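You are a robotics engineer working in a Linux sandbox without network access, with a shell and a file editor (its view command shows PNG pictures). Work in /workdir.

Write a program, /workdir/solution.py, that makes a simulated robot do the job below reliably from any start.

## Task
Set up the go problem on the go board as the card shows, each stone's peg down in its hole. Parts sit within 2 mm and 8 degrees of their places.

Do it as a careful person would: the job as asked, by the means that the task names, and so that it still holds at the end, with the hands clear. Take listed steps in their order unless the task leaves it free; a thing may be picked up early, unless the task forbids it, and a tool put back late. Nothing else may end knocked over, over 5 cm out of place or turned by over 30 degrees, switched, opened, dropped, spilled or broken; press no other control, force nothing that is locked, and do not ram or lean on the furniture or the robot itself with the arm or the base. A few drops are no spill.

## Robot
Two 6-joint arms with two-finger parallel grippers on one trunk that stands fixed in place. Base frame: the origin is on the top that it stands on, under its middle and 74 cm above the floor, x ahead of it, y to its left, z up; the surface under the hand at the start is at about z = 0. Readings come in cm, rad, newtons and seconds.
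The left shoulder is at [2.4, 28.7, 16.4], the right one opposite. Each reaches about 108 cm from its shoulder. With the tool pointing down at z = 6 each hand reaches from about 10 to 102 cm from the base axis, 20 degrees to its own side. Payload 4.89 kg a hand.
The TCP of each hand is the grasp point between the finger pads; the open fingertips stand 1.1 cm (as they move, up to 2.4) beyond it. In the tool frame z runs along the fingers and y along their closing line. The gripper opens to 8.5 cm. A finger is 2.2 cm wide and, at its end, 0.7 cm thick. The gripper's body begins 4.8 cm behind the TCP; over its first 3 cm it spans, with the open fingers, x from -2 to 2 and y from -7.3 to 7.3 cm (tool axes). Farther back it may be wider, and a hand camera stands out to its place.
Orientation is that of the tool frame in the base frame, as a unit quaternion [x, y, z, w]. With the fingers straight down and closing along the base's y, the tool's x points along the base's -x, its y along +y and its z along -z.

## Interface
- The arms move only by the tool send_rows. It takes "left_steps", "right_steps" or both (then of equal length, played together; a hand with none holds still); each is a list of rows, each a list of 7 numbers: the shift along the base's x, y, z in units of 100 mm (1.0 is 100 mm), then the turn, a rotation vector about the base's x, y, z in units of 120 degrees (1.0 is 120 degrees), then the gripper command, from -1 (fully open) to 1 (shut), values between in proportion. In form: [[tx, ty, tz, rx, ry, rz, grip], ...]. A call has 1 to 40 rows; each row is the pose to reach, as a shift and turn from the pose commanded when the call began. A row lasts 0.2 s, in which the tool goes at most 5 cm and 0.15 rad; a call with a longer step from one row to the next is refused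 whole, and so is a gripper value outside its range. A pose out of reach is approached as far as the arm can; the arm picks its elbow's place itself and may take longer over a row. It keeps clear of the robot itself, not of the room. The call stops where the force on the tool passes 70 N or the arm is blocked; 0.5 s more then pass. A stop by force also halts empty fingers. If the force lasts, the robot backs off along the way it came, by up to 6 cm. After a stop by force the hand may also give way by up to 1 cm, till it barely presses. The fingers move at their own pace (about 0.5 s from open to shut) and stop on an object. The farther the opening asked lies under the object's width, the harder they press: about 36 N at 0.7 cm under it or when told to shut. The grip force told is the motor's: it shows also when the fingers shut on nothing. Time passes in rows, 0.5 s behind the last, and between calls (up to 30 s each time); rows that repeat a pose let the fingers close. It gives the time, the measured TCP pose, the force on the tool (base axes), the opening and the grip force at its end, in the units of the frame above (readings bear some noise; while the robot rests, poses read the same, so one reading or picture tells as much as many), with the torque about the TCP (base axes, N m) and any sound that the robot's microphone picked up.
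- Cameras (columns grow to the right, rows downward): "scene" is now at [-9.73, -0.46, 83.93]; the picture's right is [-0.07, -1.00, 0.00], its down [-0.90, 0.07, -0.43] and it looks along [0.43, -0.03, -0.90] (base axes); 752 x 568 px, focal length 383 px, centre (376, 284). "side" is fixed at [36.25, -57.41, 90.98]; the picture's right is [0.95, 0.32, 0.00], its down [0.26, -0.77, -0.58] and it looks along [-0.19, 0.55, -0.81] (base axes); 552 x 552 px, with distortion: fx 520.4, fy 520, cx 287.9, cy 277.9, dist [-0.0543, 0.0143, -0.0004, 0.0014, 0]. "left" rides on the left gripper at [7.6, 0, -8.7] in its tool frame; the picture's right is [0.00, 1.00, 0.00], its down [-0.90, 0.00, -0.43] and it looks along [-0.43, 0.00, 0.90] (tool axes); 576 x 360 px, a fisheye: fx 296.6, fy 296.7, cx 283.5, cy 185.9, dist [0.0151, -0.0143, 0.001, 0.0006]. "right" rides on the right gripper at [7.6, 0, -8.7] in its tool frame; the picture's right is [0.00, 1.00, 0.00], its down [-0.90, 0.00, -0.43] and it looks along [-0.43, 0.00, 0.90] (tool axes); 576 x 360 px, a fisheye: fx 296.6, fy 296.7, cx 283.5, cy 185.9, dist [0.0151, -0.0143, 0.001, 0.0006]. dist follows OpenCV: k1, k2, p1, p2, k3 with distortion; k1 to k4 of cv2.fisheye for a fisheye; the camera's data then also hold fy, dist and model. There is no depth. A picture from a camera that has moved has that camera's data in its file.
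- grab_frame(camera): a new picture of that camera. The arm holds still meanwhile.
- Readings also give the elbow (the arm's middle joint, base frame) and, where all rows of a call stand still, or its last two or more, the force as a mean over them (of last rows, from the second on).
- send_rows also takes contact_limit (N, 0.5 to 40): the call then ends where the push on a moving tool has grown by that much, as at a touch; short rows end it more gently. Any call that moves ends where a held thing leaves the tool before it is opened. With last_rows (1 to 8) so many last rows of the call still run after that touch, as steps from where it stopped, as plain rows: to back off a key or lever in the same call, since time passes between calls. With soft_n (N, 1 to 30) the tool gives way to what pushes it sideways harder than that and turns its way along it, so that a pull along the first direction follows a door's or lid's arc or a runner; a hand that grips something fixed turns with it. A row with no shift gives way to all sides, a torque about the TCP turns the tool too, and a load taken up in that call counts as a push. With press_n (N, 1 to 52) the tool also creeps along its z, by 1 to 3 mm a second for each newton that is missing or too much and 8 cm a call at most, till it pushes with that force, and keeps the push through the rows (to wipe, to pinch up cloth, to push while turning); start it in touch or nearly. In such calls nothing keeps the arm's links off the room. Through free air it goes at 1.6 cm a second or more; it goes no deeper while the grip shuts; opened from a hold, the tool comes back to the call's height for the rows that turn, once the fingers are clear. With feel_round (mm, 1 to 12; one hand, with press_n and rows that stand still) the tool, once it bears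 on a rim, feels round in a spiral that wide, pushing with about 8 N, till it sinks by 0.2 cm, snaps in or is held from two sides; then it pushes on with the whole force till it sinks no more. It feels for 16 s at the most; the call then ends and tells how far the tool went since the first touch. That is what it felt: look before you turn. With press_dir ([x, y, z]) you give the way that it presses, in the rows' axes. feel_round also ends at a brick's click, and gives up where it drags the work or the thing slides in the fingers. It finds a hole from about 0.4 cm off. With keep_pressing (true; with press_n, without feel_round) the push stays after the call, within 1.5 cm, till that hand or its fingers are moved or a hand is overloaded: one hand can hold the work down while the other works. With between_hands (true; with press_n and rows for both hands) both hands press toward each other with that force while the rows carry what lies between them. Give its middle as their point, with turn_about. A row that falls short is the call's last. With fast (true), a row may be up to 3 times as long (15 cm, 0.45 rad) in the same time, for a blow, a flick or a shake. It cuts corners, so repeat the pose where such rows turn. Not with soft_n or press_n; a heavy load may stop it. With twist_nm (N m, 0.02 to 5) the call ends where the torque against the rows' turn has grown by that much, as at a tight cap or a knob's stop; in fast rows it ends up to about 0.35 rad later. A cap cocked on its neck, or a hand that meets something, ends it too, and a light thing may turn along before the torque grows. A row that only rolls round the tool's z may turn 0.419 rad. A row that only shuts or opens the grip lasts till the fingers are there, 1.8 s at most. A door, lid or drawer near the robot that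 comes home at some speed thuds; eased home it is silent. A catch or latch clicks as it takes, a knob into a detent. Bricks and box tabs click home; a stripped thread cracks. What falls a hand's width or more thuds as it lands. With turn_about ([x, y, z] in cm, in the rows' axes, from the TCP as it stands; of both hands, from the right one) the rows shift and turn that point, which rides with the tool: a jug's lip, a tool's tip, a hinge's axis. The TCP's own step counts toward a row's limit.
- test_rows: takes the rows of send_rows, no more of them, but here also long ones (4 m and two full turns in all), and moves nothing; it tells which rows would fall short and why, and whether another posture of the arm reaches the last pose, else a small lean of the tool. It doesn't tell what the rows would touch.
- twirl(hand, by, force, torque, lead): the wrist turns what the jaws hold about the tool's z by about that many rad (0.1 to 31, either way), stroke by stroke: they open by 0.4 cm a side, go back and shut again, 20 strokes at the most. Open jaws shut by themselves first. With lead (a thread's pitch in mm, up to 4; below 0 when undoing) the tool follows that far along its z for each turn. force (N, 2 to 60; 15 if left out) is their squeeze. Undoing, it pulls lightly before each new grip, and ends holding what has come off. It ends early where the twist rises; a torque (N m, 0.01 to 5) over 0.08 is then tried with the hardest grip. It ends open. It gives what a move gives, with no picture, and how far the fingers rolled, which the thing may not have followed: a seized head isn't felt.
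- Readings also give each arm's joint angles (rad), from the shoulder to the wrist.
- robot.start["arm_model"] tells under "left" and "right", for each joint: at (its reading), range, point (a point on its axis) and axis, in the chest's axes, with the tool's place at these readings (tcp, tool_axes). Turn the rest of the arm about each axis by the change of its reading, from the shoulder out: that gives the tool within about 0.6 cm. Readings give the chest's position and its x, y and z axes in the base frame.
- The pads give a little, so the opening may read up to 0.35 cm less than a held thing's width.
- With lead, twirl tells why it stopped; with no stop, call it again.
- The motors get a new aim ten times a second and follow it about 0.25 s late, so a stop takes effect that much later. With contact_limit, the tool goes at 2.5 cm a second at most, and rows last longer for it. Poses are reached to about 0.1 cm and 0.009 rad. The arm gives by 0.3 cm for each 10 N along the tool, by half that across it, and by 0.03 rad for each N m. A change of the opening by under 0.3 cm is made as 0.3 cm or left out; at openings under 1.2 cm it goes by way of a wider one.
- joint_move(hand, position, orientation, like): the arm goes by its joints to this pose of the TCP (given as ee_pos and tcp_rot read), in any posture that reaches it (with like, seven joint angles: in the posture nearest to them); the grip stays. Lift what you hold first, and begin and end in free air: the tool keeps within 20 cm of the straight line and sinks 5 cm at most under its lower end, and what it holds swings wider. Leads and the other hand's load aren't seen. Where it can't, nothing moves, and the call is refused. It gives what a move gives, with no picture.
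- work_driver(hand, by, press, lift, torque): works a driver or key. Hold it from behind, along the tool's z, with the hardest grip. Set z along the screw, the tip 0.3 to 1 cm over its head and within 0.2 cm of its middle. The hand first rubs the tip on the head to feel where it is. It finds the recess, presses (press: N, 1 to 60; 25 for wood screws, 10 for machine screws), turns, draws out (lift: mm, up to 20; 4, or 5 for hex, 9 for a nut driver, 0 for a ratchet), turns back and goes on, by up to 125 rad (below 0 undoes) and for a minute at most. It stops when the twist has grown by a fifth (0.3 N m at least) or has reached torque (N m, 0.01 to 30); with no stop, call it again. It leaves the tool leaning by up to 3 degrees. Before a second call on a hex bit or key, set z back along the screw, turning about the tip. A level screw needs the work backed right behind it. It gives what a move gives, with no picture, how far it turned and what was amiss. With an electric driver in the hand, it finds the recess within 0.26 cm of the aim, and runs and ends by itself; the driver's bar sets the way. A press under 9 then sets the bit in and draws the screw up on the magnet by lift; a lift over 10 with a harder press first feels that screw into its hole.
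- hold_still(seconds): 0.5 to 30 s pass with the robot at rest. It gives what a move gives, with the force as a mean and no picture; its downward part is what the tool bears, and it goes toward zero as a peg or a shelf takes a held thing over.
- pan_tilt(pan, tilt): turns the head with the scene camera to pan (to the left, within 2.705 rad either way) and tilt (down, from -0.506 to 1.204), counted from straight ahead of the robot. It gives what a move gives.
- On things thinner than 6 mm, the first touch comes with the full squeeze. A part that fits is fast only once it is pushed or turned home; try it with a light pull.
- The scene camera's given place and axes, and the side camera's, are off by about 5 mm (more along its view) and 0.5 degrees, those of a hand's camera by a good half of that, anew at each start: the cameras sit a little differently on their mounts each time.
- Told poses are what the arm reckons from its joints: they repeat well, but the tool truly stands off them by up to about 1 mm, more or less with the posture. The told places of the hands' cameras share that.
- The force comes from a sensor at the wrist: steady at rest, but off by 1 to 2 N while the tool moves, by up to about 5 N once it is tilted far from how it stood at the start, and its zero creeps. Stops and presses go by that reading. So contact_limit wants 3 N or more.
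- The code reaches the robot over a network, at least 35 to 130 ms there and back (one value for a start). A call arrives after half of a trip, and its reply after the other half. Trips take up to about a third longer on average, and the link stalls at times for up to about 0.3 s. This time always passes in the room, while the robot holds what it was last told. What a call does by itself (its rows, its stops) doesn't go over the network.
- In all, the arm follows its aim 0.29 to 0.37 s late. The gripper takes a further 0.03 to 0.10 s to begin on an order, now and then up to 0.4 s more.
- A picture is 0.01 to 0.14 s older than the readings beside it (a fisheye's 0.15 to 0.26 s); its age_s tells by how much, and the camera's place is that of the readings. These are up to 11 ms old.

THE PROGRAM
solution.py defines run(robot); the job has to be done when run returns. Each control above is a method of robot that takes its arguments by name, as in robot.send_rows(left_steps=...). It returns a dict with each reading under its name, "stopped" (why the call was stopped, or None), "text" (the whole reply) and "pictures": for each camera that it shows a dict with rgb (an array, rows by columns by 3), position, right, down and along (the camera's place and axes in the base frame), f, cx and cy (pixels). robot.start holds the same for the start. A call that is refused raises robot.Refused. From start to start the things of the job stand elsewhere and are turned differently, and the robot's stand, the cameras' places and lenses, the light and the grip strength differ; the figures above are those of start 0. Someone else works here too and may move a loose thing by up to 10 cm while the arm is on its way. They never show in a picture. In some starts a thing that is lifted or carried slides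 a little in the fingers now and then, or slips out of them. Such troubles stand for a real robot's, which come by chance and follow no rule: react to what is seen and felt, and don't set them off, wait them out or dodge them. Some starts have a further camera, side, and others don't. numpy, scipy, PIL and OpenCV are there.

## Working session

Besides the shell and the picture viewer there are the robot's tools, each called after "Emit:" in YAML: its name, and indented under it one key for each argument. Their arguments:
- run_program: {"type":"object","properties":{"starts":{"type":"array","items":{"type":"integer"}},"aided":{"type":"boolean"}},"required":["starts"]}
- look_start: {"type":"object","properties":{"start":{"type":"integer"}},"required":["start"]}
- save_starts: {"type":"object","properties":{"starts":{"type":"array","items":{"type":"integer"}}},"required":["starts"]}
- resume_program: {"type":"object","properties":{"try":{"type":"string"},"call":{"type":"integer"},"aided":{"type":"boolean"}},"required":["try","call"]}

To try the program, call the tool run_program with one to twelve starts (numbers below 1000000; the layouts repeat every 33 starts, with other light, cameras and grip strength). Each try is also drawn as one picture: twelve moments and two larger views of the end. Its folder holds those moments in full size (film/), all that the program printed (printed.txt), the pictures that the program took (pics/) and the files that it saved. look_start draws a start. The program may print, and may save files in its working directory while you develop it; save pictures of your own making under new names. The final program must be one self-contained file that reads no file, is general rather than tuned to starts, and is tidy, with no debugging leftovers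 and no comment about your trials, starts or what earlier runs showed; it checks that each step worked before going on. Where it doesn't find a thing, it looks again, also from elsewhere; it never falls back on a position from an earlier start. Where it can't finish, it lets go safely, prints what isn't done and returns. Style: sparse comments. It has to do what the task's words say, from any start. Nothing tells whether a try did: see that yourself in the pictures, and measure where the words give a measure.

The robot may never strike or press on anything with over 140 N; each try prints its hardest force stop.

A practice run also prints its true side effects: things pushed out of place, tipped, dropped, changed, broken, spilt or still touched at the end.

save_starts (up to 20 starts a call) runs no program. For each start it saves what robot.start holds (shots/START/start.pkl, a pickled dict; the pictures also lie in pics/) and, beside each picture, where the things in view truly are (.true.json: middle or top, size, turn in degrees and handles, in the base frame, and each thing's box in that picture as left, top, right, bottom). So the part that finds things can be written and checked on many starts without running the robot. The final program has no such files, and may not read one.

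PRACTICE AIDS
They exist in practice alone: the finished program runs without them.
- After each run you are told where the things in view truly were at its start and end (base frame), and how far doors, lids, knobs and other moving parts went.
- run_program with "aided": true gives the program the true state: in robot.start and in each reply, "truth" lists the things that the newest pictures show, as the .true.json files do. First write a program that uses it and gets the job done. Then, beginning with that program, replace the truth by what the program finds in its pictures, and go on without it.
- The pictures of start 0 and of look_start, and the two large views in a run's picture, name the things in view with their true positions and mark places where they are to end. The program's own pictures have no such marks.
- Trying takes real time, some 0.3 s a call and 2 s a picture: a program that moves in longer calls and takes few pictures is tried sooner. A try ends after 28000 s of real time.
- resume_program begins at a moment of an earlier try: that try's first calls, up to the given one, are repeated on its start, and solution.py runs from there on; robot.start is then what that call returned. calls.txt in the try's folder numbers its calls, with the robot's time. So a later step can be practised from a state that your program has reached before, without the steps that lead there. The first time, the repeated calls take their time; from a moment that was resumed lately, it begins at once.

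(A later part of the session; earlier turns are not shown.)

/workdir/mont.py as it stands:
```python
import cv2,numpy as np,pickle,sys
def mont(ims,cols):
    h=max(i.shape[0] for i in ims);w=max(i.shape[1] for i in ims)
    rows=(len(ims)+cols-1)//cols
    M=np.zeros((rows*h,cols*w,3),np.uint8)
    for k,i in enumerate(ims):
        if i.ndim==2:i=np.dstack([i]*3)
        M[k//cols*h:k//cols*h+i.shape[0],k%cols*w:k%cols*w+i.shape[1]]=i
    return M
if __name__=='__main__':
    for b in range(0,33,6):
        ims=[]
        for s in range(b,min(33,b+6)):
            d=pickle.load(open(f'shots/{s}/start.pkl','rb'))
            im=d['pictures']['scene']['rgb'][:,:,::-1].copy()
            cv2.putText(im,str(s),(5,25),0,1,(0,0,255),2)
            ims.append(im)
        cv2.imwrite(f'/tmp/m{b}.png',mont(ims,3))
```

```bash
cd /workdir; cat dev/p5_job.py
```

```text
class Lookout:
    """Takes the pictures and keeps the table up to date."""

    def __init__(self, rig):
        self.rig, self.table = rig, rig.table

    def view(self, hand=None):
        name = hand.name if hand else 'scene'
        view = View(self.rig.robot.grab_frame(camera=name)['pictures'][name], hand.mount if hand else np.zeros(6))
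        for each in self.rig.hands:
            row = each.pose.as_row()[None]
            for finger in np.split(in_world(row, finger_points(each.opening))[0], 2):
                view.hide_hull(finger)
            view.hide(each.model.posture(row, each.opening).hand[0])
        view.clear_of_hand = view.visible.copy()
        view.hide(np.vstack([MAST[:12], *(each.spheres() for each in self.rig.hands)]))
        if hand and hand.grip:
            view.hide([(*hand.pose.at + hand.pose.axes @ hand.grip.offset, 1.5)])
        return view

    def aim(self, hand, point, distance, earlier=(), slant=0.0):
        """Brings the camera to see the point from so far, unhidden, and from another side than before."""
        bearing = 24 * DEG if distance < 25 else 12 * DEG
        sight = Grip(CAMERA_IN_TOOL + distance * leaning(np.pi, bearing), 0.0)
        rows = np.vstack([sight.rows(point, Planner.YAWS[::2], pitch) for pitch in np.arange(-30, 61, 15) * DEG])
        eyes = in_world(rows, CAMERA_IN_TOOL[None])[:, 0]
        rays = unit(eyes - point)
        wrist = hand.model.posture(np.vstack([rows, hand.pose.as_row()]), hand.opening).wrist_turn
        costs = (0.1 * np.abs(wrist[:-1] - wrist[-1]) + 0.2 * np.abs(rows[:, 4]) + 1.5 * np.abs(np.arccos(rays[:, 2]) - slant)
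                 + 1.0 * self.table.in_shelter(point - 0.8 * UP, eyes))
        for view in earlier:
            costs += 3 * np.maximum(40 * DEG - np.arccos(np.clip(rays @ unit(view.at - point), -1, 1)), 0)
        usable = (self.rig.body_gap(hand, rows, hand.opening) > 0.5) & (self.rig.finger_gap(rows, hand.opening) > 1.5)
        for k in np.flatnonzero(usable)[np.argsort(costs[usable])][:8]:
            if self.rig.try_move(hand, Pose(rows[k, :3], *rows[k, 3:])):
                return
        raise Failure(f'the {hand.name} camera cannot see {np.round(point[:2])}')

    def look(self, hand):
        view = self.view(hand)
        view.hide_hull(self.table.card.face_points, 0.6)
        self.note_board(view)
        self.note_things(view)
        return view

    def note_board(self, view):
        """Refits the board and tells which holes show empty."""
        match = match_holes(view, self.table.board)
        view.empty_cells = set()
        if match and len(match[0]) >= 22:
            board, _, misfit = fit_board([(view, *match)], self.table.board)
            if misfit < 0.5 and board_fills(view, board):
                view.empty_cells = {tuple(cell) for cell in match[0].astype(int).tolist()}
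                self.table.stones = [stone for stone in self.table.stones if stone.cell not in view.empty_cells]
                self.table.set_board(board)

    def note_things(self, view):
        table = self.table
        for rack in find_racks(view):
            table.racks = [rack] + [old for old in table.racks if np.linalg.norm(old.at - rack.at) > 12]
        spotted = spot_stones(view, table)
        for stone in list(table.stones):
            ray = unit(view.at - stone.at)
            apart = [np.linalg.norm(np.cross(new.at - stone.at, ray)) for new in spotted]
            if min(apart, default=9) < 1.4:
                new = spotted.pop(int(np.argmin(apart)))
                stone.sightings += 1
                if not stone.measured and new.clarity > stone.clarity:
                    stone.colour, stone.at, stone.floor, stone.clarity = new.colour, new.at, new.floor, new.clarity
            elif (not stone.cell and ray[2] > 0.75 and not table.in_shelter(stone.at - 0.3 * UP, view.at)
                  and stone_contrast(view, stone.at)[0] < 0.3):
                table.stones.remove(stone)
        for new in spotted:
            if all(np.linalg.norm((new.at - stone.at)[:2]) > 1.7 for stone in table.stones):
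                table.stones.append(new)

    def overview(self):
        """Finds board and card from the head, turning it if they do not show."""
        for hand in sorted(self.rig.hands, key=lambda hand: -hand.pose.at[1] * hand.model.side):
            self.rig.park(hand)
        for head in (None, (0.0, 1.1), (0.3, 1.0), (-0.3, 1.0), (0.0, 0.8)):
            if head:
                self.rig.robot.pan_tilt(pan=head[0], tilt=head[1])
            view = self.view()
            board, card = board_outline(view), self.table.card or card_outline(view)
            if board and card:
                self.table.card = card
                self.table.set_board(board.turned_like(self.table.board))
                return
        raise Failure('the board or the card is not in sight')

    def find_board(self, hand):
        """Looks down on the whole board and places it by its holes and its lettering."""
        views = []
        for _ in range(4):
            self.aim(hand, self.table.board.at, 38, views)
            views.append(self.view(hand))
            rough = (board_outline(views[-1]) or self.table.board).turned_like(self.table.board)
            match = match_holes(views[-1], rough)
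            if match:
                board = fit_board([(views[-1], *match)], rough)[0]
                quarters = label_turns(views[-1], board)
                if quarters is not None and board_fills(views[-1], board):
                    self.table.set_board(replace(board, yaw=wrap(board.yaw + quarters * np.pi / 2)))
                    return views[-1], match
        raise Failure('the board is not where it was')

    def calibrate(self, hand):
        """Fits the camera's mount to views of the board's holes from several sides."""
        view, match = self.find_board(hand)
        matches = [(view, *match)]
        for yaw, pitch in ((-100, 0), (0, 25), (80, 0), (-50, -15), (40, 15), (130, 15), (-140, 20)):
            if self.rig.try_move(hand, Pose(self.table.board.at + 11 * UP, hand.model.side * yaw * DEG, pitch * DEG)):
                view = self.view(hand)
                match = match_holes(view, self.table.board)
                matches += [(view, *match)] if match else []
            if len(matches) == 4:
                board, mount, misfit = fit_board(matches, self.table.board, hand.mount)
                if misfit > 0.35:
                    break
                hand.mount, hand.calibrated = mount, True
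                self.table.set_board(board)
                return
        raise Failure(f'the views of the {hand.name} camera do not agree')

    def read_card(self, hand):
        cells, card = {}, self.table.card
        for column, distance, pitch in ((4, 38, -38), (2, 34, -30), (6, 34, -30), (4, 46, -45), (4, 42, -15)):
            sight = Grip(CAMERA_IN_TOOL + distance * leaning(np.pi, 15 * DEG), 0.0)
            if self.rig.try_move(hand, sight.pose(card.diagram(column, 4.5), card.yaw, pitch * DEG)):
                view = self.view(hand)
                found = fit_diagram(view, card_outline(view) or card)
                if found:
                    card = self.table.card = found
                    cells = read_diagram(view, card) | cells
            if len(cells) == LINES ** 2:
                return {cell: colour for cell, colour in cells.items() if colour}
        raise Failure('the card cannot be read')

    def measure(self, hand, stone):
        """Looks at a stone from several sides until it is plain how it rests."""
        patches, views, whiteness = [], [], []
        for count in range(1, 6):
            self.aim(hand, stone.at, 17.5, views, 24 * DEG)
            views.append(self.look(hand))
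            if stone not in self.table.stones:
                raise Failure('the stone is no longer there')
            patches = [Patch(view, stone, self.table.blocks) for view in views]
            if count >= 2:
                (score, best), (second, _) = fit_stone(patches, stone)[:2]
                if score > 0.15 and 1 - second / score > (0.2, 0.13, 0.08, 0.03)[count - 2] and (count > 2 or not best.rolls):
                    whiteness = np.nansum([stone_contrast(view, best.at)[1] for view in views])
                    stone.colour = 'white' if whiteness > 0 else 'black' if whiteness < 0 else stone.colour
                    stone.at, stone.tilt, stone.yaw, stone.measured, stone.cell = best.at, best.tilt, best.yaw, True, None
                    return patches
        raise Failure('cannot tell how the stone rests')


class Job:
    SURVEYS = ([(14, 12), (21, 33), (25, 51), (39, 28)],
               [(30, 22), (12, 26), (42, 46), (17, 58), (52, 30), (5, 14)],
               [(20, 18), (33, 38), (18, 44), (34, 60), (56, 50), (46, 18)])

    def __init__(self, robot):
        self.table = Table()
        self.rig = Rig(robot, self.table)
        self.lookout = Lookout(self.rig)
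        self.problem = None
        self.surveys = 0

    @property
    def done(self):
        return {stone.cell for stone in self.table.stones if self.problem.get(stone.cell) == stone.colour}

    @property
    def open_cells(self):
        return sorted(set(self.problem) - self.done)

    @property
    def loose(self):
        return [stone for stone in self.table.stones if self.problem.get(stone.cell) != stone.colour]

    def hands_for(self, point):
        return sorted(self.rig.hands, key=lambda hand: np.linalg.norm(hand.model.base - point))

    def take_over(self, hand, idle=None):
        """Gets the other arm out of this one's way."""
        self.rig.park(hand.other, idle)

    def prepare(self):
        for hand in self.rig.hands:
            hand.line(hand.pose.shifted(max(42 - hand.pose.at[2], 0) * UP), settle=0)
        for attempt in range(4):
            try:
                self.lookout.overview()
                for hand in self.rig.hands[::-1 if attempt % 2 else 1]:
                    self.take_over(hand)
                    self.problem = self.problem or self.lookout.read_card(hand)
                    if not hand.calibrated:
                        self.lookout.calibrate(hand)
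                        self.sweep(hand, self.SURVEYS[0])
                return
            except Failure as failure:
                print(f'Looking again: {failure}.')
        raise Failure('the board and the card could not be made out')

    def sweep(self, hand, places):
        self.take_over(hand)
        for x, y in places:
            with contextlib.suppress(Failure):
                self.lookout.aim(hand, np.array([x, y * hand.model.side, 0.0]), 33)
                self.lookout.look(hand)

    def look_over_board(self):
        hand = min(self.rig.hands, key=lambda hand: hand.pose.at[2])
        self.take_over(hand)
        try:
            view, _ = self.lookout.find_board(hand)
        except Failure:
            self.lookout.overview()
            view, _ = self.lookout.find_board(hand)
        view.hide_hull(self.table.card.face_points, 0.6)
        self.lookout.note_board(view)
        self.lookout.note_things(view)
        return view

    def search(self):
        """Looks over the table again, from other places each time, until a wanted stone turns up."""
        self.surveys += 1
        self.look_over_board()
        for hand in sorted(self.rig.hands, key=lambda hand: hand.pose.at[2]):
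            if not self.missing():
                return
            self.sweep(hand, self.SURVEYS[self.surveys % len(self.SURVEYS)])

    def missing(self):
        wanted = [self.problem[cell] for cell in self.open_cells]
        return any(wanted.count(colour) > sum(stone.colour == colour and stone.failures < 6 for stone in self.loose)
                   for colour in wanted)

    def cells_for(self, stone):
        cells = [cell for cell in best_cells(self.open_cells, self.done) if self.problem[cell] == stone.colour]
        return cells[:2]

    def next_stone(self):
        """Strays on the board first, then the stones that have given least trouble."""
        working = min(self.rig.hands, key=lambda hand: hand.pose.at[2])
        wanted = {self.problem[cell] for cell in self.open_cells}

        def rank(stone):
            stray = self.table.board.covers(stone.at) and (stone.cell is None or stone.cell in self.problem)
            return (stone.failures + 3 * (not stray) + 6 * (not stray and not self.cells_for(stone)) + 1.5 * (stone.sightings < 2)
                    + 0.5 * (self.hands_for(stone.at)[0] is not working) - 0.01 * np.linalg.norm(working.model.base - stone.at))

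        return min((stone for stone in self.loose if stone.failures < 6 and (stone.colour in wanted or self.table.board.covers(stone.at))),
                   key=rank, default=None)

    def settle(self, stone):
        """Notes the hole that a measured stone sits in, if it does."""
        cell = tuple(np.round(self.table.board.cell_at(stone.at)).astype(int).tolist())
        if stone.tilt == UPRIGHT and 0 <= min(cell) and max(cell) < LINES and np.linalg.norm(stone.at - self.table.seat(cell)) < 0.35:
            stone.cell, stone.at = cell, self.table.seat(cell)

    def handle(self, stone):
        hands = self.hands_for(stone.at)[::-1 if stone.failures % 3 == 2 else 1]
        self.take_over(hands[0])
        hands[0].set_opening(WIDTH + 1.1)
        patches = self.lookout.measure(hands[0], stone)
        self.settle(stone)
        if stone not in self.loose:
            return
        plan = plan_move(self.rig, stone, self.cells_for(stone), spare_cells(self.table, stone, self.problem), hands)
        if plan is None:
            raise Failure('there is no room to take the stone')
        self.take_over(plan.hand, plan.idle)
        self.pick(plan, patches)
        try:
            self.put(plan)
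        finally:
            if plan.hand.grip:
                self.get_rid_of(plan, stone)

    def pick(self, plan, patches):
        hand, (_, stone, yaw, pitch, opening, _) = plan.hand, plan.take
        hand.set_opening(opening)
        self.rig.move(hand, plan.grip.pose(stone.at + HOVER * UP, yaw, pitch))
        last = Patch(self.lookout.look(hand), stone, self.table.blocks)
        score, seen = fit_place([last], stone, 0.64)
        if stone not in self.table.stones or score < 0.1 or np.linalg.norm(seen.at - stone.at) > 0.35:
            raise Failure('the stone has moved')
        stone.at = fit_place([*patches, last, last], stone, 0.32)[1].at
        grasp = plan.grip.pose(stone.at, yaw, pitch)
        hand.line(grasp.shifted(4 * UP), settle=0)
        if hand.line(grasp, step=0.5, contact_limit=5):
            hand.rise(HOVER)
            raise Failure('the fingers met something')
        hand.set_opening(SQUEEZE)
        if not hand.holds_stone:
            hand.set_opening(opening)
            hand.rise(HOVER)
            raise Failure('the fingers did not get the stone by its rim')
        self.table.stones.remove(stone)
        hand.grip = plan.grip
        hand.rise(max(self.table.seat((0, 0))[2] + 3.3 - stone.at[2], 3.3))
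        self.check_hold(hand)

    def check_hold(self, hand):
        if not hand.holds_stone:
            hand.grip = None
            hand.set_opening(WIDTH + 1.1)
            raise Failure('the stone slipped out')

    def carry(self, hand, pose):
        try:
            self.rig.move(hand, pose, hang=0.8)
        finally:
            self.check_hold(hand)

    def put(self, plan):
        hand, grip, leave = plan.hand, plan.grip, plan.leave
        stone = leave.stone
        self.carry(hand, grip.pose(stone.at + (HOVER - 1) * UP, leave.yaw, leave.pitch))
        view = self.lookout.look(hand)
        self.check_hold(hand)
        if self.table.distance(stone.at, (self.table.board,)) < HEAD_RADIUS + 0.2:
            raise Failure('the place for the stone is taken')
        if stone.cell:
            if stone.cell not in view.empty_cells:
                raise Failure('the hole is not where it was')
            stone.at = self.table.seat(stone.cell)
            self.insert(hand, grip.pose(stone.at, leave.yaw, leave.pitch), leave.short)
            self.let_go(hand, leave)
            self.check_seated(hand, stone)
        else:
            self.set_down(hand, leave)

    def insert(self, hand, seated, short):
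        """Lowers the peg into its hole; where it meets the rim instead, tries a little to either side."""
        hand.line(seated.shifted(2.0 * UP), settle=0)
        for along, aside in ((0, 0), (0.22, 0), (-0.22, 0), (0.45, 0), (-0.45, 0), (0, 0.2), (0, -0.2)):
            over = seated.shifted(turn(seated.yaw) @ (along, aside, 0))
            hand.line(over.shifted(max(hand.pose.at[2] - seated.at[2], 1.6) * UP), settle=0)
            hand.line(over.shifted((short or -0.04) * UP), step=0.25, contact_limit=4)
            self.check_hold(hand)
            if hand.pose.at[2] - seated.at[2] < 0.55:
                return
            hand.rise(0.5)
        hand.rise(3)
        raise Failure('the peg does not find the hole')

    def set_down(self, hand, leave):
        rest = hand.grip.pose(leave.stone.at + leave.short * UP, leave.yaw, leave.pitch)
        hand.line(rest.shifted(2.0 * UP), settle=0)
        hand.line(rest, step=0.25, contact_limit=4)
        self.let_go(hand, leave)

    def let_go(self, hand, leave):
        hand.set_opening(leave.opening)
        hand.grip = None
        leave.stone.sightings = 2
        self.table.stones.append(leave.stone)
        hand.rise(HOVER)

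    def check_seated(self, hand, stone):
        view = self.lookout.look(hand)
        score, seen = fit_place([Patch(view, stone)], stone, 0.64)
        if score < 0.15 or np.linalg.norm(seen.at - stone.at) > 0.15:
            stone.cell, stone.measured = None, False

    def get_rid_of(self, plan, stone):
        """Lays a stone that cannot be placed on the open mat."""
        hand = plan.hand
        planner = Planner(self.rig, hand, plan.idle)
        places = [(0.0, planner.onto_mat, (spot, lean)) for spot in planner.free_spots(stone)
                  for lean in (LEANING, -LEANING, UPRIGHT, LYING, -LYING, INVERTED)]
        leave = planner.leave(plan.grip, stone, places, 30.0)
        leave.stone.failures = stone.failures + 1
        self.carry(hand, plan.grip.pose(leave.stone.at + HOVER * UP, leave.yaw, leave.pitch))
        self.set_down(hand, leave)

    def recover(self, stone):
        """Looks round the place of a mishap."""
        hand = min(self.rig.hands, key=lambda hand: hand.pose.at[2])
        stone.failures += 1
        with contextlib.suppress(Failure):
            self.lookout.aim(hand, hand.pose.at * [1, 1, 0], 30)
            self.lookout.look(hand)
        self.look_over_board()

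    def work(self):
        self.prepare()
        for _ in range(70):
            stone = self.next_stone()
            try:
                if self.missing() and self.surveys < 7 and not (stone and self.cells_for(stone)):
                    self.search()
                elif stone and (self.open_cells or stone.failures < 2):
                    try:
                        self.handle(stone)
                    except Failure as failure:
                        print(f'Trying again: {failure}.')
                        self.recover(stone)
                elif self.open_cells:
                    return
                else:
                    self.look_over_board()
                    if not self.open_cells and not self.next_stone():
                        return
            except Failure as failure:
                print(f'Trying again: {failure}.')

    def finish(self):
        for hand in sorted(self.rig.hands, key=lambda hand: hand.pose.at[2]):
            with contextlib.suppress(Failure):
                self.rig.park(hand)
        if self.problem is None:
            print('Not done: the card was not read.')
        elif self.open_cells:
            print('Not done:', ', '.join(f'{self.problem[cell]} on {"ABCDEFGHJ"[cell[0]]}{cell[1] + 1}' for cell in self.open_cells))
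        else:
            print(f'All {len(self.problem)} stones are in their holes.')


def run(robot):
    job = Job(robot)
    try:
        job.work()
    except Failure as failure:
        print(f'Stopping: {failure}.')
    finally:
        job.finish()
```

```bash
cd /workdir; cat dev/p2c_card.py dev/p2d_stones.py; cat dev/debug.py dev/lib.py
```

```text
def best_placement(score, points, start, reach, steps, rounds=4):
    """The x, y and yaw near start at which the points score best, searched from coarse to fine."""
    best, reach, steps = np.array(start, float), np.array(reach, float), np.array(steps, float)
    for _ in range(rounds):
        xs, ys, yaws = (middle + np.arange(-round(r / s), round(r / s) + 1) * s for middle, r, s in zip(best, reach, steps))
        places = np.array(list(itertools.product(xs, ys, [0.0])))
        scores = np.array([score(places[:, None] + points @ turn(yaw).T) for yaw in yaws])
        k, n = np.unravel_index(np.argmax(scores), scores.shape)
        best, reach, steps = np.array([*places[n, :2], yaws[k]]), 1.5 * steps, steps / 2
    return np.array([*best[:2], 0.0]), best[2], scores.max()


def card_outline(view):
    """Finds the foot of the card: plain paper inside its edges, colour outside."""
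    plain = cv2.GaussianBlur(1.0 - (is_mat(view.rgb) | is_board(view.rgb) | is_rack(view.rgb)), (0, 0), 1.5)
    plain = ((plain - 0.5) * view.visible).astype(np.float32)
    model, half = Card(np.zeros(3), 0.0, CARD_SIZE), CARD_SIZE[1] / 2
    foot, side = np.linspace(1 - half, half - 1, 16), np.linspace(1, 10, 6)
    bands = [np.vstack([model.face(foot, inset), model.face(inset - half, side), model.face(half - inset, side)])
             for inset in (0.5, 1.6, -0.5, -1.6)]

    def score(points):
        inside, outside = np.split(view.lookup(plain, points), 2, axis=1)
        return (inside - outside).mean(axis=1)

    at, yaw, match = best_placement(score, np.vstack(bands), (58, 0, 0), (22, 30, 32 * DEG), (1.5, 1.5, 4 * DEG))
    return Card(at, yaw, CARD_SIZE) if match > 0.5 else None


def fit_diagram(view, card):
    """Moves the card so that its diagram's lines fall on those in the picture."""
    light = tones(view.rgb)[0]
    ink = np.clip(cv2.morphologyEx(light, cv2.MORPH_BLACKHAT, np.ones((5, 5), np.uint8)), 0, 0.3) * view.visible
    ink = cv2.GaussianBlur(ink, (0, 0), 1.2)
    model = Card(np.zeros(3), 0.0, CARD_SIZE)
    line, between = (part.ravel() for part in np.meshgrid(np.arange(LINES), np.arange(LINES - 1) + 0.5))
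    blank = model.diagram(between, np.minimum(line + 0.5, LINES - 0.75))
    points = np.vstack([model.diagram(line, between), model.diagram(between, line), blank])

    def score(points):
        columns, rows, paper = (part.mean(axis=1) for part in np.split(view.lookup(ink, points), 3, axis=1))
        return (columns + rows) / 2 - paper

    at, yaw, match = best_placement(score, points, (*card.at[:2], card.yaw), (4, 4, 7.5 * DEG), (0.3, 0.25, 1.5 * DEG))
    return Card(at, yaw, CARD_SIZE) if match > 0.025 else None


def read_diagram(view, card):
    """Black, white or None for each cell that is plain to read; a white stone shows by its printed rim."""
    spokes = heading((np.arange(4) + 0.5) * np.pi / 2)[:, None, :2] * np.arange(0.1, 0.72, 0.02)[:, None]
    cells = {}
    for cell in itertools.product(range(LINES), repeat=2):
        rgb, seen = view.sample(card.diagram(*np.moveaxis(cell + spokes, -1, 0)))
        if not seen.all():
            continue
        grey = rgb.mean(axis=-1) + 1
        middle = np.median(grey[:, :10]) / np.median(grey[:, -6:])
        rim = np.sort(1 - grey[:, 12:21].min(axis=1) / np.minimum(grey[:, 7], grey[:, 25]))[1]
        if middle < 0.45:
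            cells[cell] = 'black'
        elif middle > 0.7 and not 0.05 < rim < 0.09:
            cells[cell] = 'white' if rim > 0.05 else None
    return cells

def find_racks(view):
    """Brown blocks, each placed by the six holes in its top."""
    grid = level_grid(view.at * [1, 1, 0] + RACK_SIZE[2] * UP, 32, 0.2)
    rgb, seen = view.sample(grid)
    light = tones(view.rgb)[0]
    spots = np.clip(cv2.GaussianBlur(light, (0, 0), 8) - cv2.GaussianBlur(light, (0, 0), 1.2), -0.2, 1.5) * view.visible
    holes = np.array(list(itertools.product((-5, 0, 5), (-2.5, 2.5), RACK_SIZE[2:])))
    points = np.vstack([holes] + [holes + 0.8 * heading(k * np.pi / 2) for k in range(4)])

    def score(points):
        values = view.lookup(spots, points).reshape(len(points), 5, len(holes))
        return np.sort(values[:, 0] - values[:, 1:].max(axis=1), axis=1)[:, 1:].mean(axis=1)

    for at, yaw, sides, filled in rectangles(is_rack(rgb) & seen, grid, 0.2):
        if np.abs(np.array(sides) - RACK_SIZE[:2] - 0.5).max() < 2.5 and filled > 0.7:
            at, yaw, match = best_placement(score, points, (*at[:2], yaw), (1.8, 1.8, 10 * DEG), (0.2, 0.2, 2 * DEG))
            if match > 0.3:
                yield Block(at, yaw, RACK_SIZE)


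def colourfulness(rgb):
    """About 1 for the mat and the wood, and 0 for black, grey and white."""
    _, red, blue = tones(rgb)
    return np.clip(-(red + blue) / 0.45, -0.4, 1.3) + np.clip((red - blue - 0.1) / 0.5, 0, 1.3)


def stone_contrast(view, at):
    """How well a stone here stands out on nearly all sides, how white it is and how much mat is round it."""
    rays = heading(np.arange(24) * np.pi / 12)[:, :2] @ across(unit(at - view.at))
    rgb, seen = view.sample(at + rays[:, None] * np.array([0.15, 0.3, 0.45, 0.6, 1.35, 1.5, 1.65, 1.8])[:, None])
    sides = rgb[:, 4:].reshape(8, -1, 3).mean(axis=1)[seen.reshape(8, -1).all(axis=1)]
    if len(sides) < 5 or not seen[:, :4].all():
        return np.nan, np.nan, np.nan
    inside = np.median(rgb[:, :4], axis=(0, 1))
    light, lighter = tones(inside)[0], tones(inside)[0] - tones(sides)[0]
    contrast = np.minimum(colourfulness(sides), 1.2) - colourfulness(inside) + 0.6 * np.minimum(np.abs(lighter), 1.0)
    whiteness = np.median(lighter) + (0.6 if is_board(sides).mean() > 0.5 else 0.7 * (light - 4.3) - 0.3)
    return np.sort(contrast)[1], whiteness, is_mat(sides).mean()


def spot_stones(view, table):
    """Round, colourless things on the mat or on a block, as rough stones."""
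    step, found = 0.15, []
    for block in [None, *table.blocks]:
        floor = block.top if block else 0.0
        reach = min(1.2 * (view.at[2] - floor), 45)
        middle, half = (block.at, 0.75 * block.size[0]) if block else (view.at, reach)
        grid = level_grid(np.array([*middle[:2], floor + 1.1]), half, step)
        rgb, seen = view.sample(grid)
        light, colour = tones(rgb)[0], np.minimum(colourfulness(cv2.GaussianBlur(rgb, (0, 0), 0.8)), 1.2)
        share = np.maximum(ring_mean(seen, 1.4, 1.9, step), 0.01)
        lighter, paler = (ring_mean(values, 0, 0.8, step) - ring_mean(values * seen, 1.4, 1.9, step) / share
                          for values in (light, -colour))
        score = (paler + 0.5 * np.minimum(np.abs(lighter), 0.9)) * (ring_mean(seen, 0, 1.0, step) > 0.97)
        for index in peaks(score, 0.45, 2.4 / step):
            at = grid[index]
            if np.linalg.norm((at - view.at)[:2]) < reach and table.floor_at(at) == floor and at[0] > 0:
                contrast, whiteness, mat = stone_contrast(view, at)
                if contrast > 0.55 and (mat < 0.2 if block else mat > 0.2):
                    clarity = unit(view.at - at)[2] ** 3 / np.linalg.norm(view.at - at)
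                    found.append(Stone('white' if whiteness > 0 else 'black', at, floor=floor, clarity=clarity))
    return found


def edge_field(image, step):
    """Slopes as complex numbers with the angle doubled, so that dark to light and light to dark agree."""
    down, right = np.gradient(image, step)
    return (right + 1j * down) ** 2


class Patch:
    """The surroundings of a stone in one view, for matching the stone's outline."""
    STEP, HALF, SHAPE_HALF = 0.05, 62, 36

    def __init__(self, view, stone, blocks=()):
        self.eye = view.at
        self.range = np.linalg.norm(stone.at - self.eye)
        self.ray = (stone.at - self.eye) / self.range
        self.plane = across(self.ray)
        ticks = np.arange(-self.HALF, self.HALF + 1) * self.STEP
        points = stone.at + np.stack(np.meshgrid(ticks, ticks), axis=-1) @ self.plane
        self.rgb, seen = view.lookup(view.rgb, points), view.lookup(view.clear_of_hand, points) > 0
        for block in blocks:
            if block.top > stone.floor + 1:
                exits = self.eye + (points - self.eye) * ((block.top - self.eye[2]) / (points[..., 2:] - self.eye[2]))
                seen &= ~block.covers(exits, 0.1) | (np.linalg.norm(exits - self.eye, axis=-1) > self.range)
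        self.seen = cv2.erode(seen.astype(np.float32), np.ones((5, 5), np.uint8))
        light = cv2.GaussianBlur(tones(self.rgb)[0], (0, 0), 0.8)
        colour = np.minimum(colourfulness(cv2.GaussianBlur(self.rgb, (0, 0), 1.5)), 1.5)
        edges = edge_field(light, self.STEP) + 0.15 * edge_field(colour, self.STEP)
        edges *= self.seen / (np.abs(edges) + 2.2)
        self.edges = np.dstack([edges.real, edges.imag]).astype(np.float32)

    def pixels(self, points):
        offset = points - self.eye
        return offset @ self.plane.T * (self.range / self.STEP / (offset @ self.ray))[..., None]

    def outline(self, at, axis):
        """The edge field of a stone's silhouette and of the crease that faces the camera."""
        ring = heading(np.linspace(0, 2 * np.pi, 24, endpoint=False))[:, :2] @ across(axis)

        def cover(profile):
            mask = np.zeros((8 * self.SHAPE_HALF + 4,) * 2, np.uint8)
            points = self.pixels(at + np.vstack([h * axis + r * ring for h, r in profile])) - self.pixels(at)
            cv2.fillConvexPoly(mask, cv2.convexHull(np.round((points + self.SHAPE_HALF) * 4 + 1.5).astype(np.int32)), 255)
            return cv2.resize(mask, None, fx=0.25, fy=0.25, interpolation=cv2.INTER_AREA) / np.float32(255)

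        peg = cover(PEG_PROFILE)
        whole = np.maximum(cover(HEAD_PROFILE), peg)
        face = cover(HEAD_PROFILE[:1]) * (1 - peg) if axis @ self.ray > 0 else cover(HEAD_PROFILE[2:])
        field = edge_field(whole, 1) + 0.25 * edge_field(face, 1) * cv2.erode(whole, np.ones((5, 5), np.uint8))
        return field / np.sqrt(np.abs(field) + 1e-9) * self.STEP / (2 * np.pi * HEAD_RADIUS)

    def match(self, places, axis):
        """For a stone at each place: how much of its outline is an edge, and how much can be seen."""
        outline = self.outline(places.mean(axis=(0, 1)), axis)
        pixels = self.pixels(places) + self.HALF - self.SHAPE_HALF
        sums = (cv2.matchTemplate(image, kernel.astype(np.float32), cv2.TM_CCORR) for image, kernel in
                ((self.edges, np.dstack([outline.real, outline.imag])), (self.seen, np.abs(outline))))
        return np.array([ndimage.map_coordinates(image, pixels.T[::-1], order=2).T for image in sums])


def fit_place(patches, stone, reach=0.96):
    """The score and the place of the best match for a stone that rests like this one."""
    at = stone.at
    for half, step in ((reach, 0.08), (0.08, 0.02)):
        places = level_grid(at, half, step)
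        edge, seen = sum(patch.match(places, stone.axis) for patch in patches)
        score = edge / (0.8 * seen + 0.2 * len(patches))
        at = places.reshape(-1, 3)[score.argmax()]
    return score.max(), replace(stone, at=at)


def fit_stone(patches, stone):
    """The best match for each way of resting, as (score, stone), the best first."""
    def best(guess, turns, reach):
        return max((fit_place(patches, replace(guess, yaw=guess.yaw + by * DEG), reach) for by in turns), key=lambda fit: fit[0])

    heights = [(tilt, rest_height(tilt)) for tilt in (UPRIGHT, LEANING, LYING, INVERTED)]
    fits = []
    for tilt, height in heights + [(UPRIGHT, -HEAD_BOTTOM)] * (stone.floor > 1):
        guess = replace(stone, at=np.array([*stone.at[:2], stone.floor + height]), tilt=tilt, yaw=0.0, measured=True)
        if guess.rolls:
            fits.append(best(best(guess, range(0, 360, 20), 0.96)[1], range(-12, 13, 4), 0.16))
        else:
            fits.append(fit_place(patches, guess))
    return sorted(fits, key=lambda fit: -fit[0])


import pickle, time, traceback
np.set_printoptions(precision=2, suppress=True, linewidth=200)
LOG = []; EVENTS = []; STATE = dict(truth=[], calls=0)
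def say(*a):
    EVENTS.append('[%d/%d] ' % (STATE['calls'], len(LOG)) + ' '.join(str(x) for x in a))
def print(*a):
    import builtins
    say('PRINT', *a); builtins.print('[%d]' % STATE['calls'], *a)
class Spy:
    def __init__(self, robot): self._r = robot
    def __getattr__(self, k):
        v = getattr(self._r, k)
        if k in ('start', 'Refused'): return v
        def f(**kw):
            STATE['calls'] += 1
            r = v(**kw)
            if k == 'grab_frame': STATE['truth'] = r.get('truth') or []
            if r.get('stopped') or 'sound' in r.get('text', '').lower() or 'heard' in r.get('text', '').lower():
                say('  stop', r.get('stopped'), {a: b for a, b in r.items() if 'sound' in a or 'heard' in a})
            return r
        return f
def tr_near(at):
    c = [t for t in STATE['truth'] if 'stone' in t['name']]
    if not c: return ''
    t = min(c, key=lambda t: np.linalg.norm(np.array(t['centre']) - at))
    return 'truth %s %s t%s' % (t['name'][:5], t['centre'], t['tilt'])
def desc(s): return '%s %s t%d y%d cell%s' % (s.colour, s.at, round(s.tilt / DEG), s.yaw / DEG, s.cell)
def wrapm(cls, name, before=None, after=None):
    old = getattr(cls, name)
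    def new(self, *a, **k):
        if before: before(self, *a, **k)
        r = old(self, *a, **k)
        if after: after(self, r, *a, **k)
        return r
    setattr(cls, name, new)
def _view(self, v, hand=None):
    LOG.append(dict(tag=STATE.get('tag'), cam=hand.name if hand else 'scene', pic=v.picture, mount=hand.mount if hand else np.zeros(6), truth=STATE['truth'],
                    read={k: x for k, x in self.rig.reading.items() if k not in ('pictures', 'truth', 'arm_model')}, target=STATE.get('target'),
                    grip=hand and hand.grip and tuple(hand.grip), table=dict(blocks=[(b.at, b.yaw, b.size) for b in self.table.blocks], card=self.table.card and (self.table.card.at, self.table.card.yaw), stones=[dict(s.__dict__) for s in self.table.stones])))
wrapm(Lookout, 'view', after=_view)
def tag(t): return lambda *a, **k: STATE.update(tag=t)
for c, n in ((Lookout, 'overview'), (Lookout, 'calibrate'), (Lookout, 'read_card'), (Job, 'sweep'), (Job, 'look_over_board'), (Job, 'put'), (Job, 'check_seated'), (Job, 'recover'), (Job, 'search')):
    wrapm(c, n, before=tag(n))
wrapm(Lookout, 'measure', before=lambda s, h, st: (STATE.update(tag='measure', target=st.at.copy()), say('measure', h.name, desc(st))), after=lambda s, r, h, st: say('  is', desc(st), len(r), tr_near(st.at)))
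_fs = fit_stone
def fit_stone(p, s):
    r = _fs(p, s); say('  fits', ' '.join('%d:%.2f' % (round(f.tilt / DEG), c) for c, f in r)); return r
def _pick(self, p, *a):
    STATE.update(tag='pick')
    say('  plan c%.1f %s idle%d y%d p%d off%s h%.1f o%.1f -> %s y%d p%d o%.1f s%.2f' % (p.cost, p.hand.name, abs(p.idle.yaw / DEG), p.take.yaw / DEG, round(p.take.pitch / DEG), p.grip.offset, p.grip.hold, p.take.opening, p.leave.stone.cell or round(p.leave.stone.tilt / DEG), p.leave.yaw / DEG, round(p.leave.pitch / DEG), p.leave.opening, p.leave.short))
wrapm(Job, 'pick', before=_pick, after=lambda s, r, p, *a: say('  picked at', p.take.stone.at, 'op %.2f' % p.hand.opening))
def _ins(self, h, seated, short):
    STATE['seated'] = seated; at = h.pose.at + h.pose.axes @ h.grip.offset
    say('  held', at, tr_near(at), 'op %.2f' % h.opening)
wrapm(Job, 'insert', before=_ins, after=lambda *a: STATE.pop('seated'))
wrapm(Hand, 'line', after=lambda h, r, *a, **k: 'seated' in STATE and 'contact_limit' in k and say('  peck', (h.pose.at - STATE['seated'].at) @ turn(STATE['seated'].yaw), 'F', h.read('contact_force') @ turn(STATE['seated'].yaw)))
wrapm(Job, 'check_seated', after=lambda s, r, h, st: say('  left', desc(st), tr_near(st.at)))
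wrapm(Job, 'prepare', after=lambda s, r: say('prepared', len(s.problem), len(s.table.racks), '\n     '.join(desc(t) + ' n%d' % t.sightings for t in s.table.stones)))
_run = run
def run(robot):
    t0 = time.time()
    try: _run(Spy(robot))
    except Exception:
        print(traceback.format_exc())
    finally:
        print('calls', STATE['calls'], 'pics', len(LOG), 'real %.0f' % (time.time() - t0), 'cpu %.0f' % time.process_time())
        open('events.txt', 'w').write('\n'.join(EVENTS) + '\n')
        pickle.dump(dict(log=LOG, start={k: v for k, v in robot.start.items() if k != 'pictures'}), open('log.pkl', 'wb'))
import sys,pickle,glob,time,json,os
sys.path.insert(0,'/workdir')
for f in sorted(glob.glob('/workdir/dev/p[1-5]*.py')): exec(compile(open(f).read(),f,'exec'))
from mont import mont
np.set_printoptions(precision=2,suppress=True,linewidth=170)
def mkview(l,D,mount=np.zeros(6)):
    v=View(l['pic'],mount)
    class R: start={**D['start'],**l['read']}
    rig=Rig(R,Table())
    for h in rig.hands:
        f=in_world(h.pose.as_row()[None],finger_points(h.opening))[0]
        for part in np.split(f,2): v.hide_hull(part)
        v.hide(h.model.posture(h.pose.as_row()[None],h.opening).hand[0])
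    v.clear_of_hand=v.visible.copy()
    for h in rig.hands: v.hide(h.spheres())
    v.hide(MAST[:12])
    return v
def logs():
    for f in sorted(glob.glob('/workdir/runs/009_*/log.pkl')):
        yield f.split('start')[1].split('/')[0],pickle.load(open(f,'rb'))
def truth_table(truth):
    table=Table()
    for t in truth:
        at=np.array([*t['centre'][:2],0.]); yaw=t['yaw']*DEG
        if t['name']=='go board': table.board=Board(at,yaw,BOARD_SIZE)
        if 'card' in t['name']: table.card=Card(at,yaw+np.pi/2,CARD_SIZE)
        if 'rack' in t['name']: table.racks.append(Block(at,yaw,RACK_SIZE))
        if 'go stone' in t['name']: table.stones.append(Stone(t['name'][:5],np.array(t['centre']),t['tilt']*DEG))
    return table
def bgr(x): return np.clip(x,0,255).astype(np.uint8)[:,:,::-1].copy()
CAL=pickle.load(open('/workdir/dev/cal.pkl','rb'))

def start_table(s):
    d=pickle.load(open(f'/workdir/shots/{s}/start.pkl','rb')); tr={}
    for f in glob.glob(f'/workdir/shots/{s}/pics/*.true.json'):
        j=json.load(open(f)); j=j if isinstance(j,list) else j['things']
        for t in j: tr[t['name'],tuple(t['centre'])]=t
    return d,truth_table(tr.values())
PROBLEM={**dict.fromkeys([(1,5),(2,3),(3,3),(4,2),(6,1)],'white'),**dict.fromkeys([(1,1),(2,1),(4,1),(3,2),(1,3)],'black')}
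def load(run):
    return pickle.load(open(glob.glob(f'/workdir/runs/{run}*/log.pkl')[0],'rb'))
def replay(D,k):
    """Lookout, hand and view as they were at picture k"""
    l=D['log'][k]; T=Table()
    bl=l['table']['blocks']
    if bl: T.board=Board(*bl[0]); T.racks=[Block(*b) for b in bl[1:]]
    if l['table']['card']: T.card=Card(*l['table']['card'],CARD_SIZE)
    T.stones=[Stone(**{k:v for k,v in s.items() if k in Stone.__dataclass_fields__}) for s in l['table']['stones']]
    class R:
        start={**D['start'],**l['read']}
        @staticmethod
        def grab_frame(camera): return dict(pictures={camera:l['pic']})
    rig=Rig(R,T); lo=Lookout(rig); h=next((h for h in rig.hands if h.name==l['cam']),None)
    if h: h.mount=l['mount']; h.grip=l['grip'] and Grip(*l['grip'])
    return lo,h,lo.view(h)
def shown(v):
    im=bgr(v.picture['rgb']); im[v.visible==0]=(im[v.visible==0]*.7+[0,0,60]).astype(np.uint8); return im
def mark(im,v,p,c=(0,0,255),r=8): cv2.circle(im,tuple(int(round(x)) for x in v.project(np.array(p,float))),r,c,1)
```

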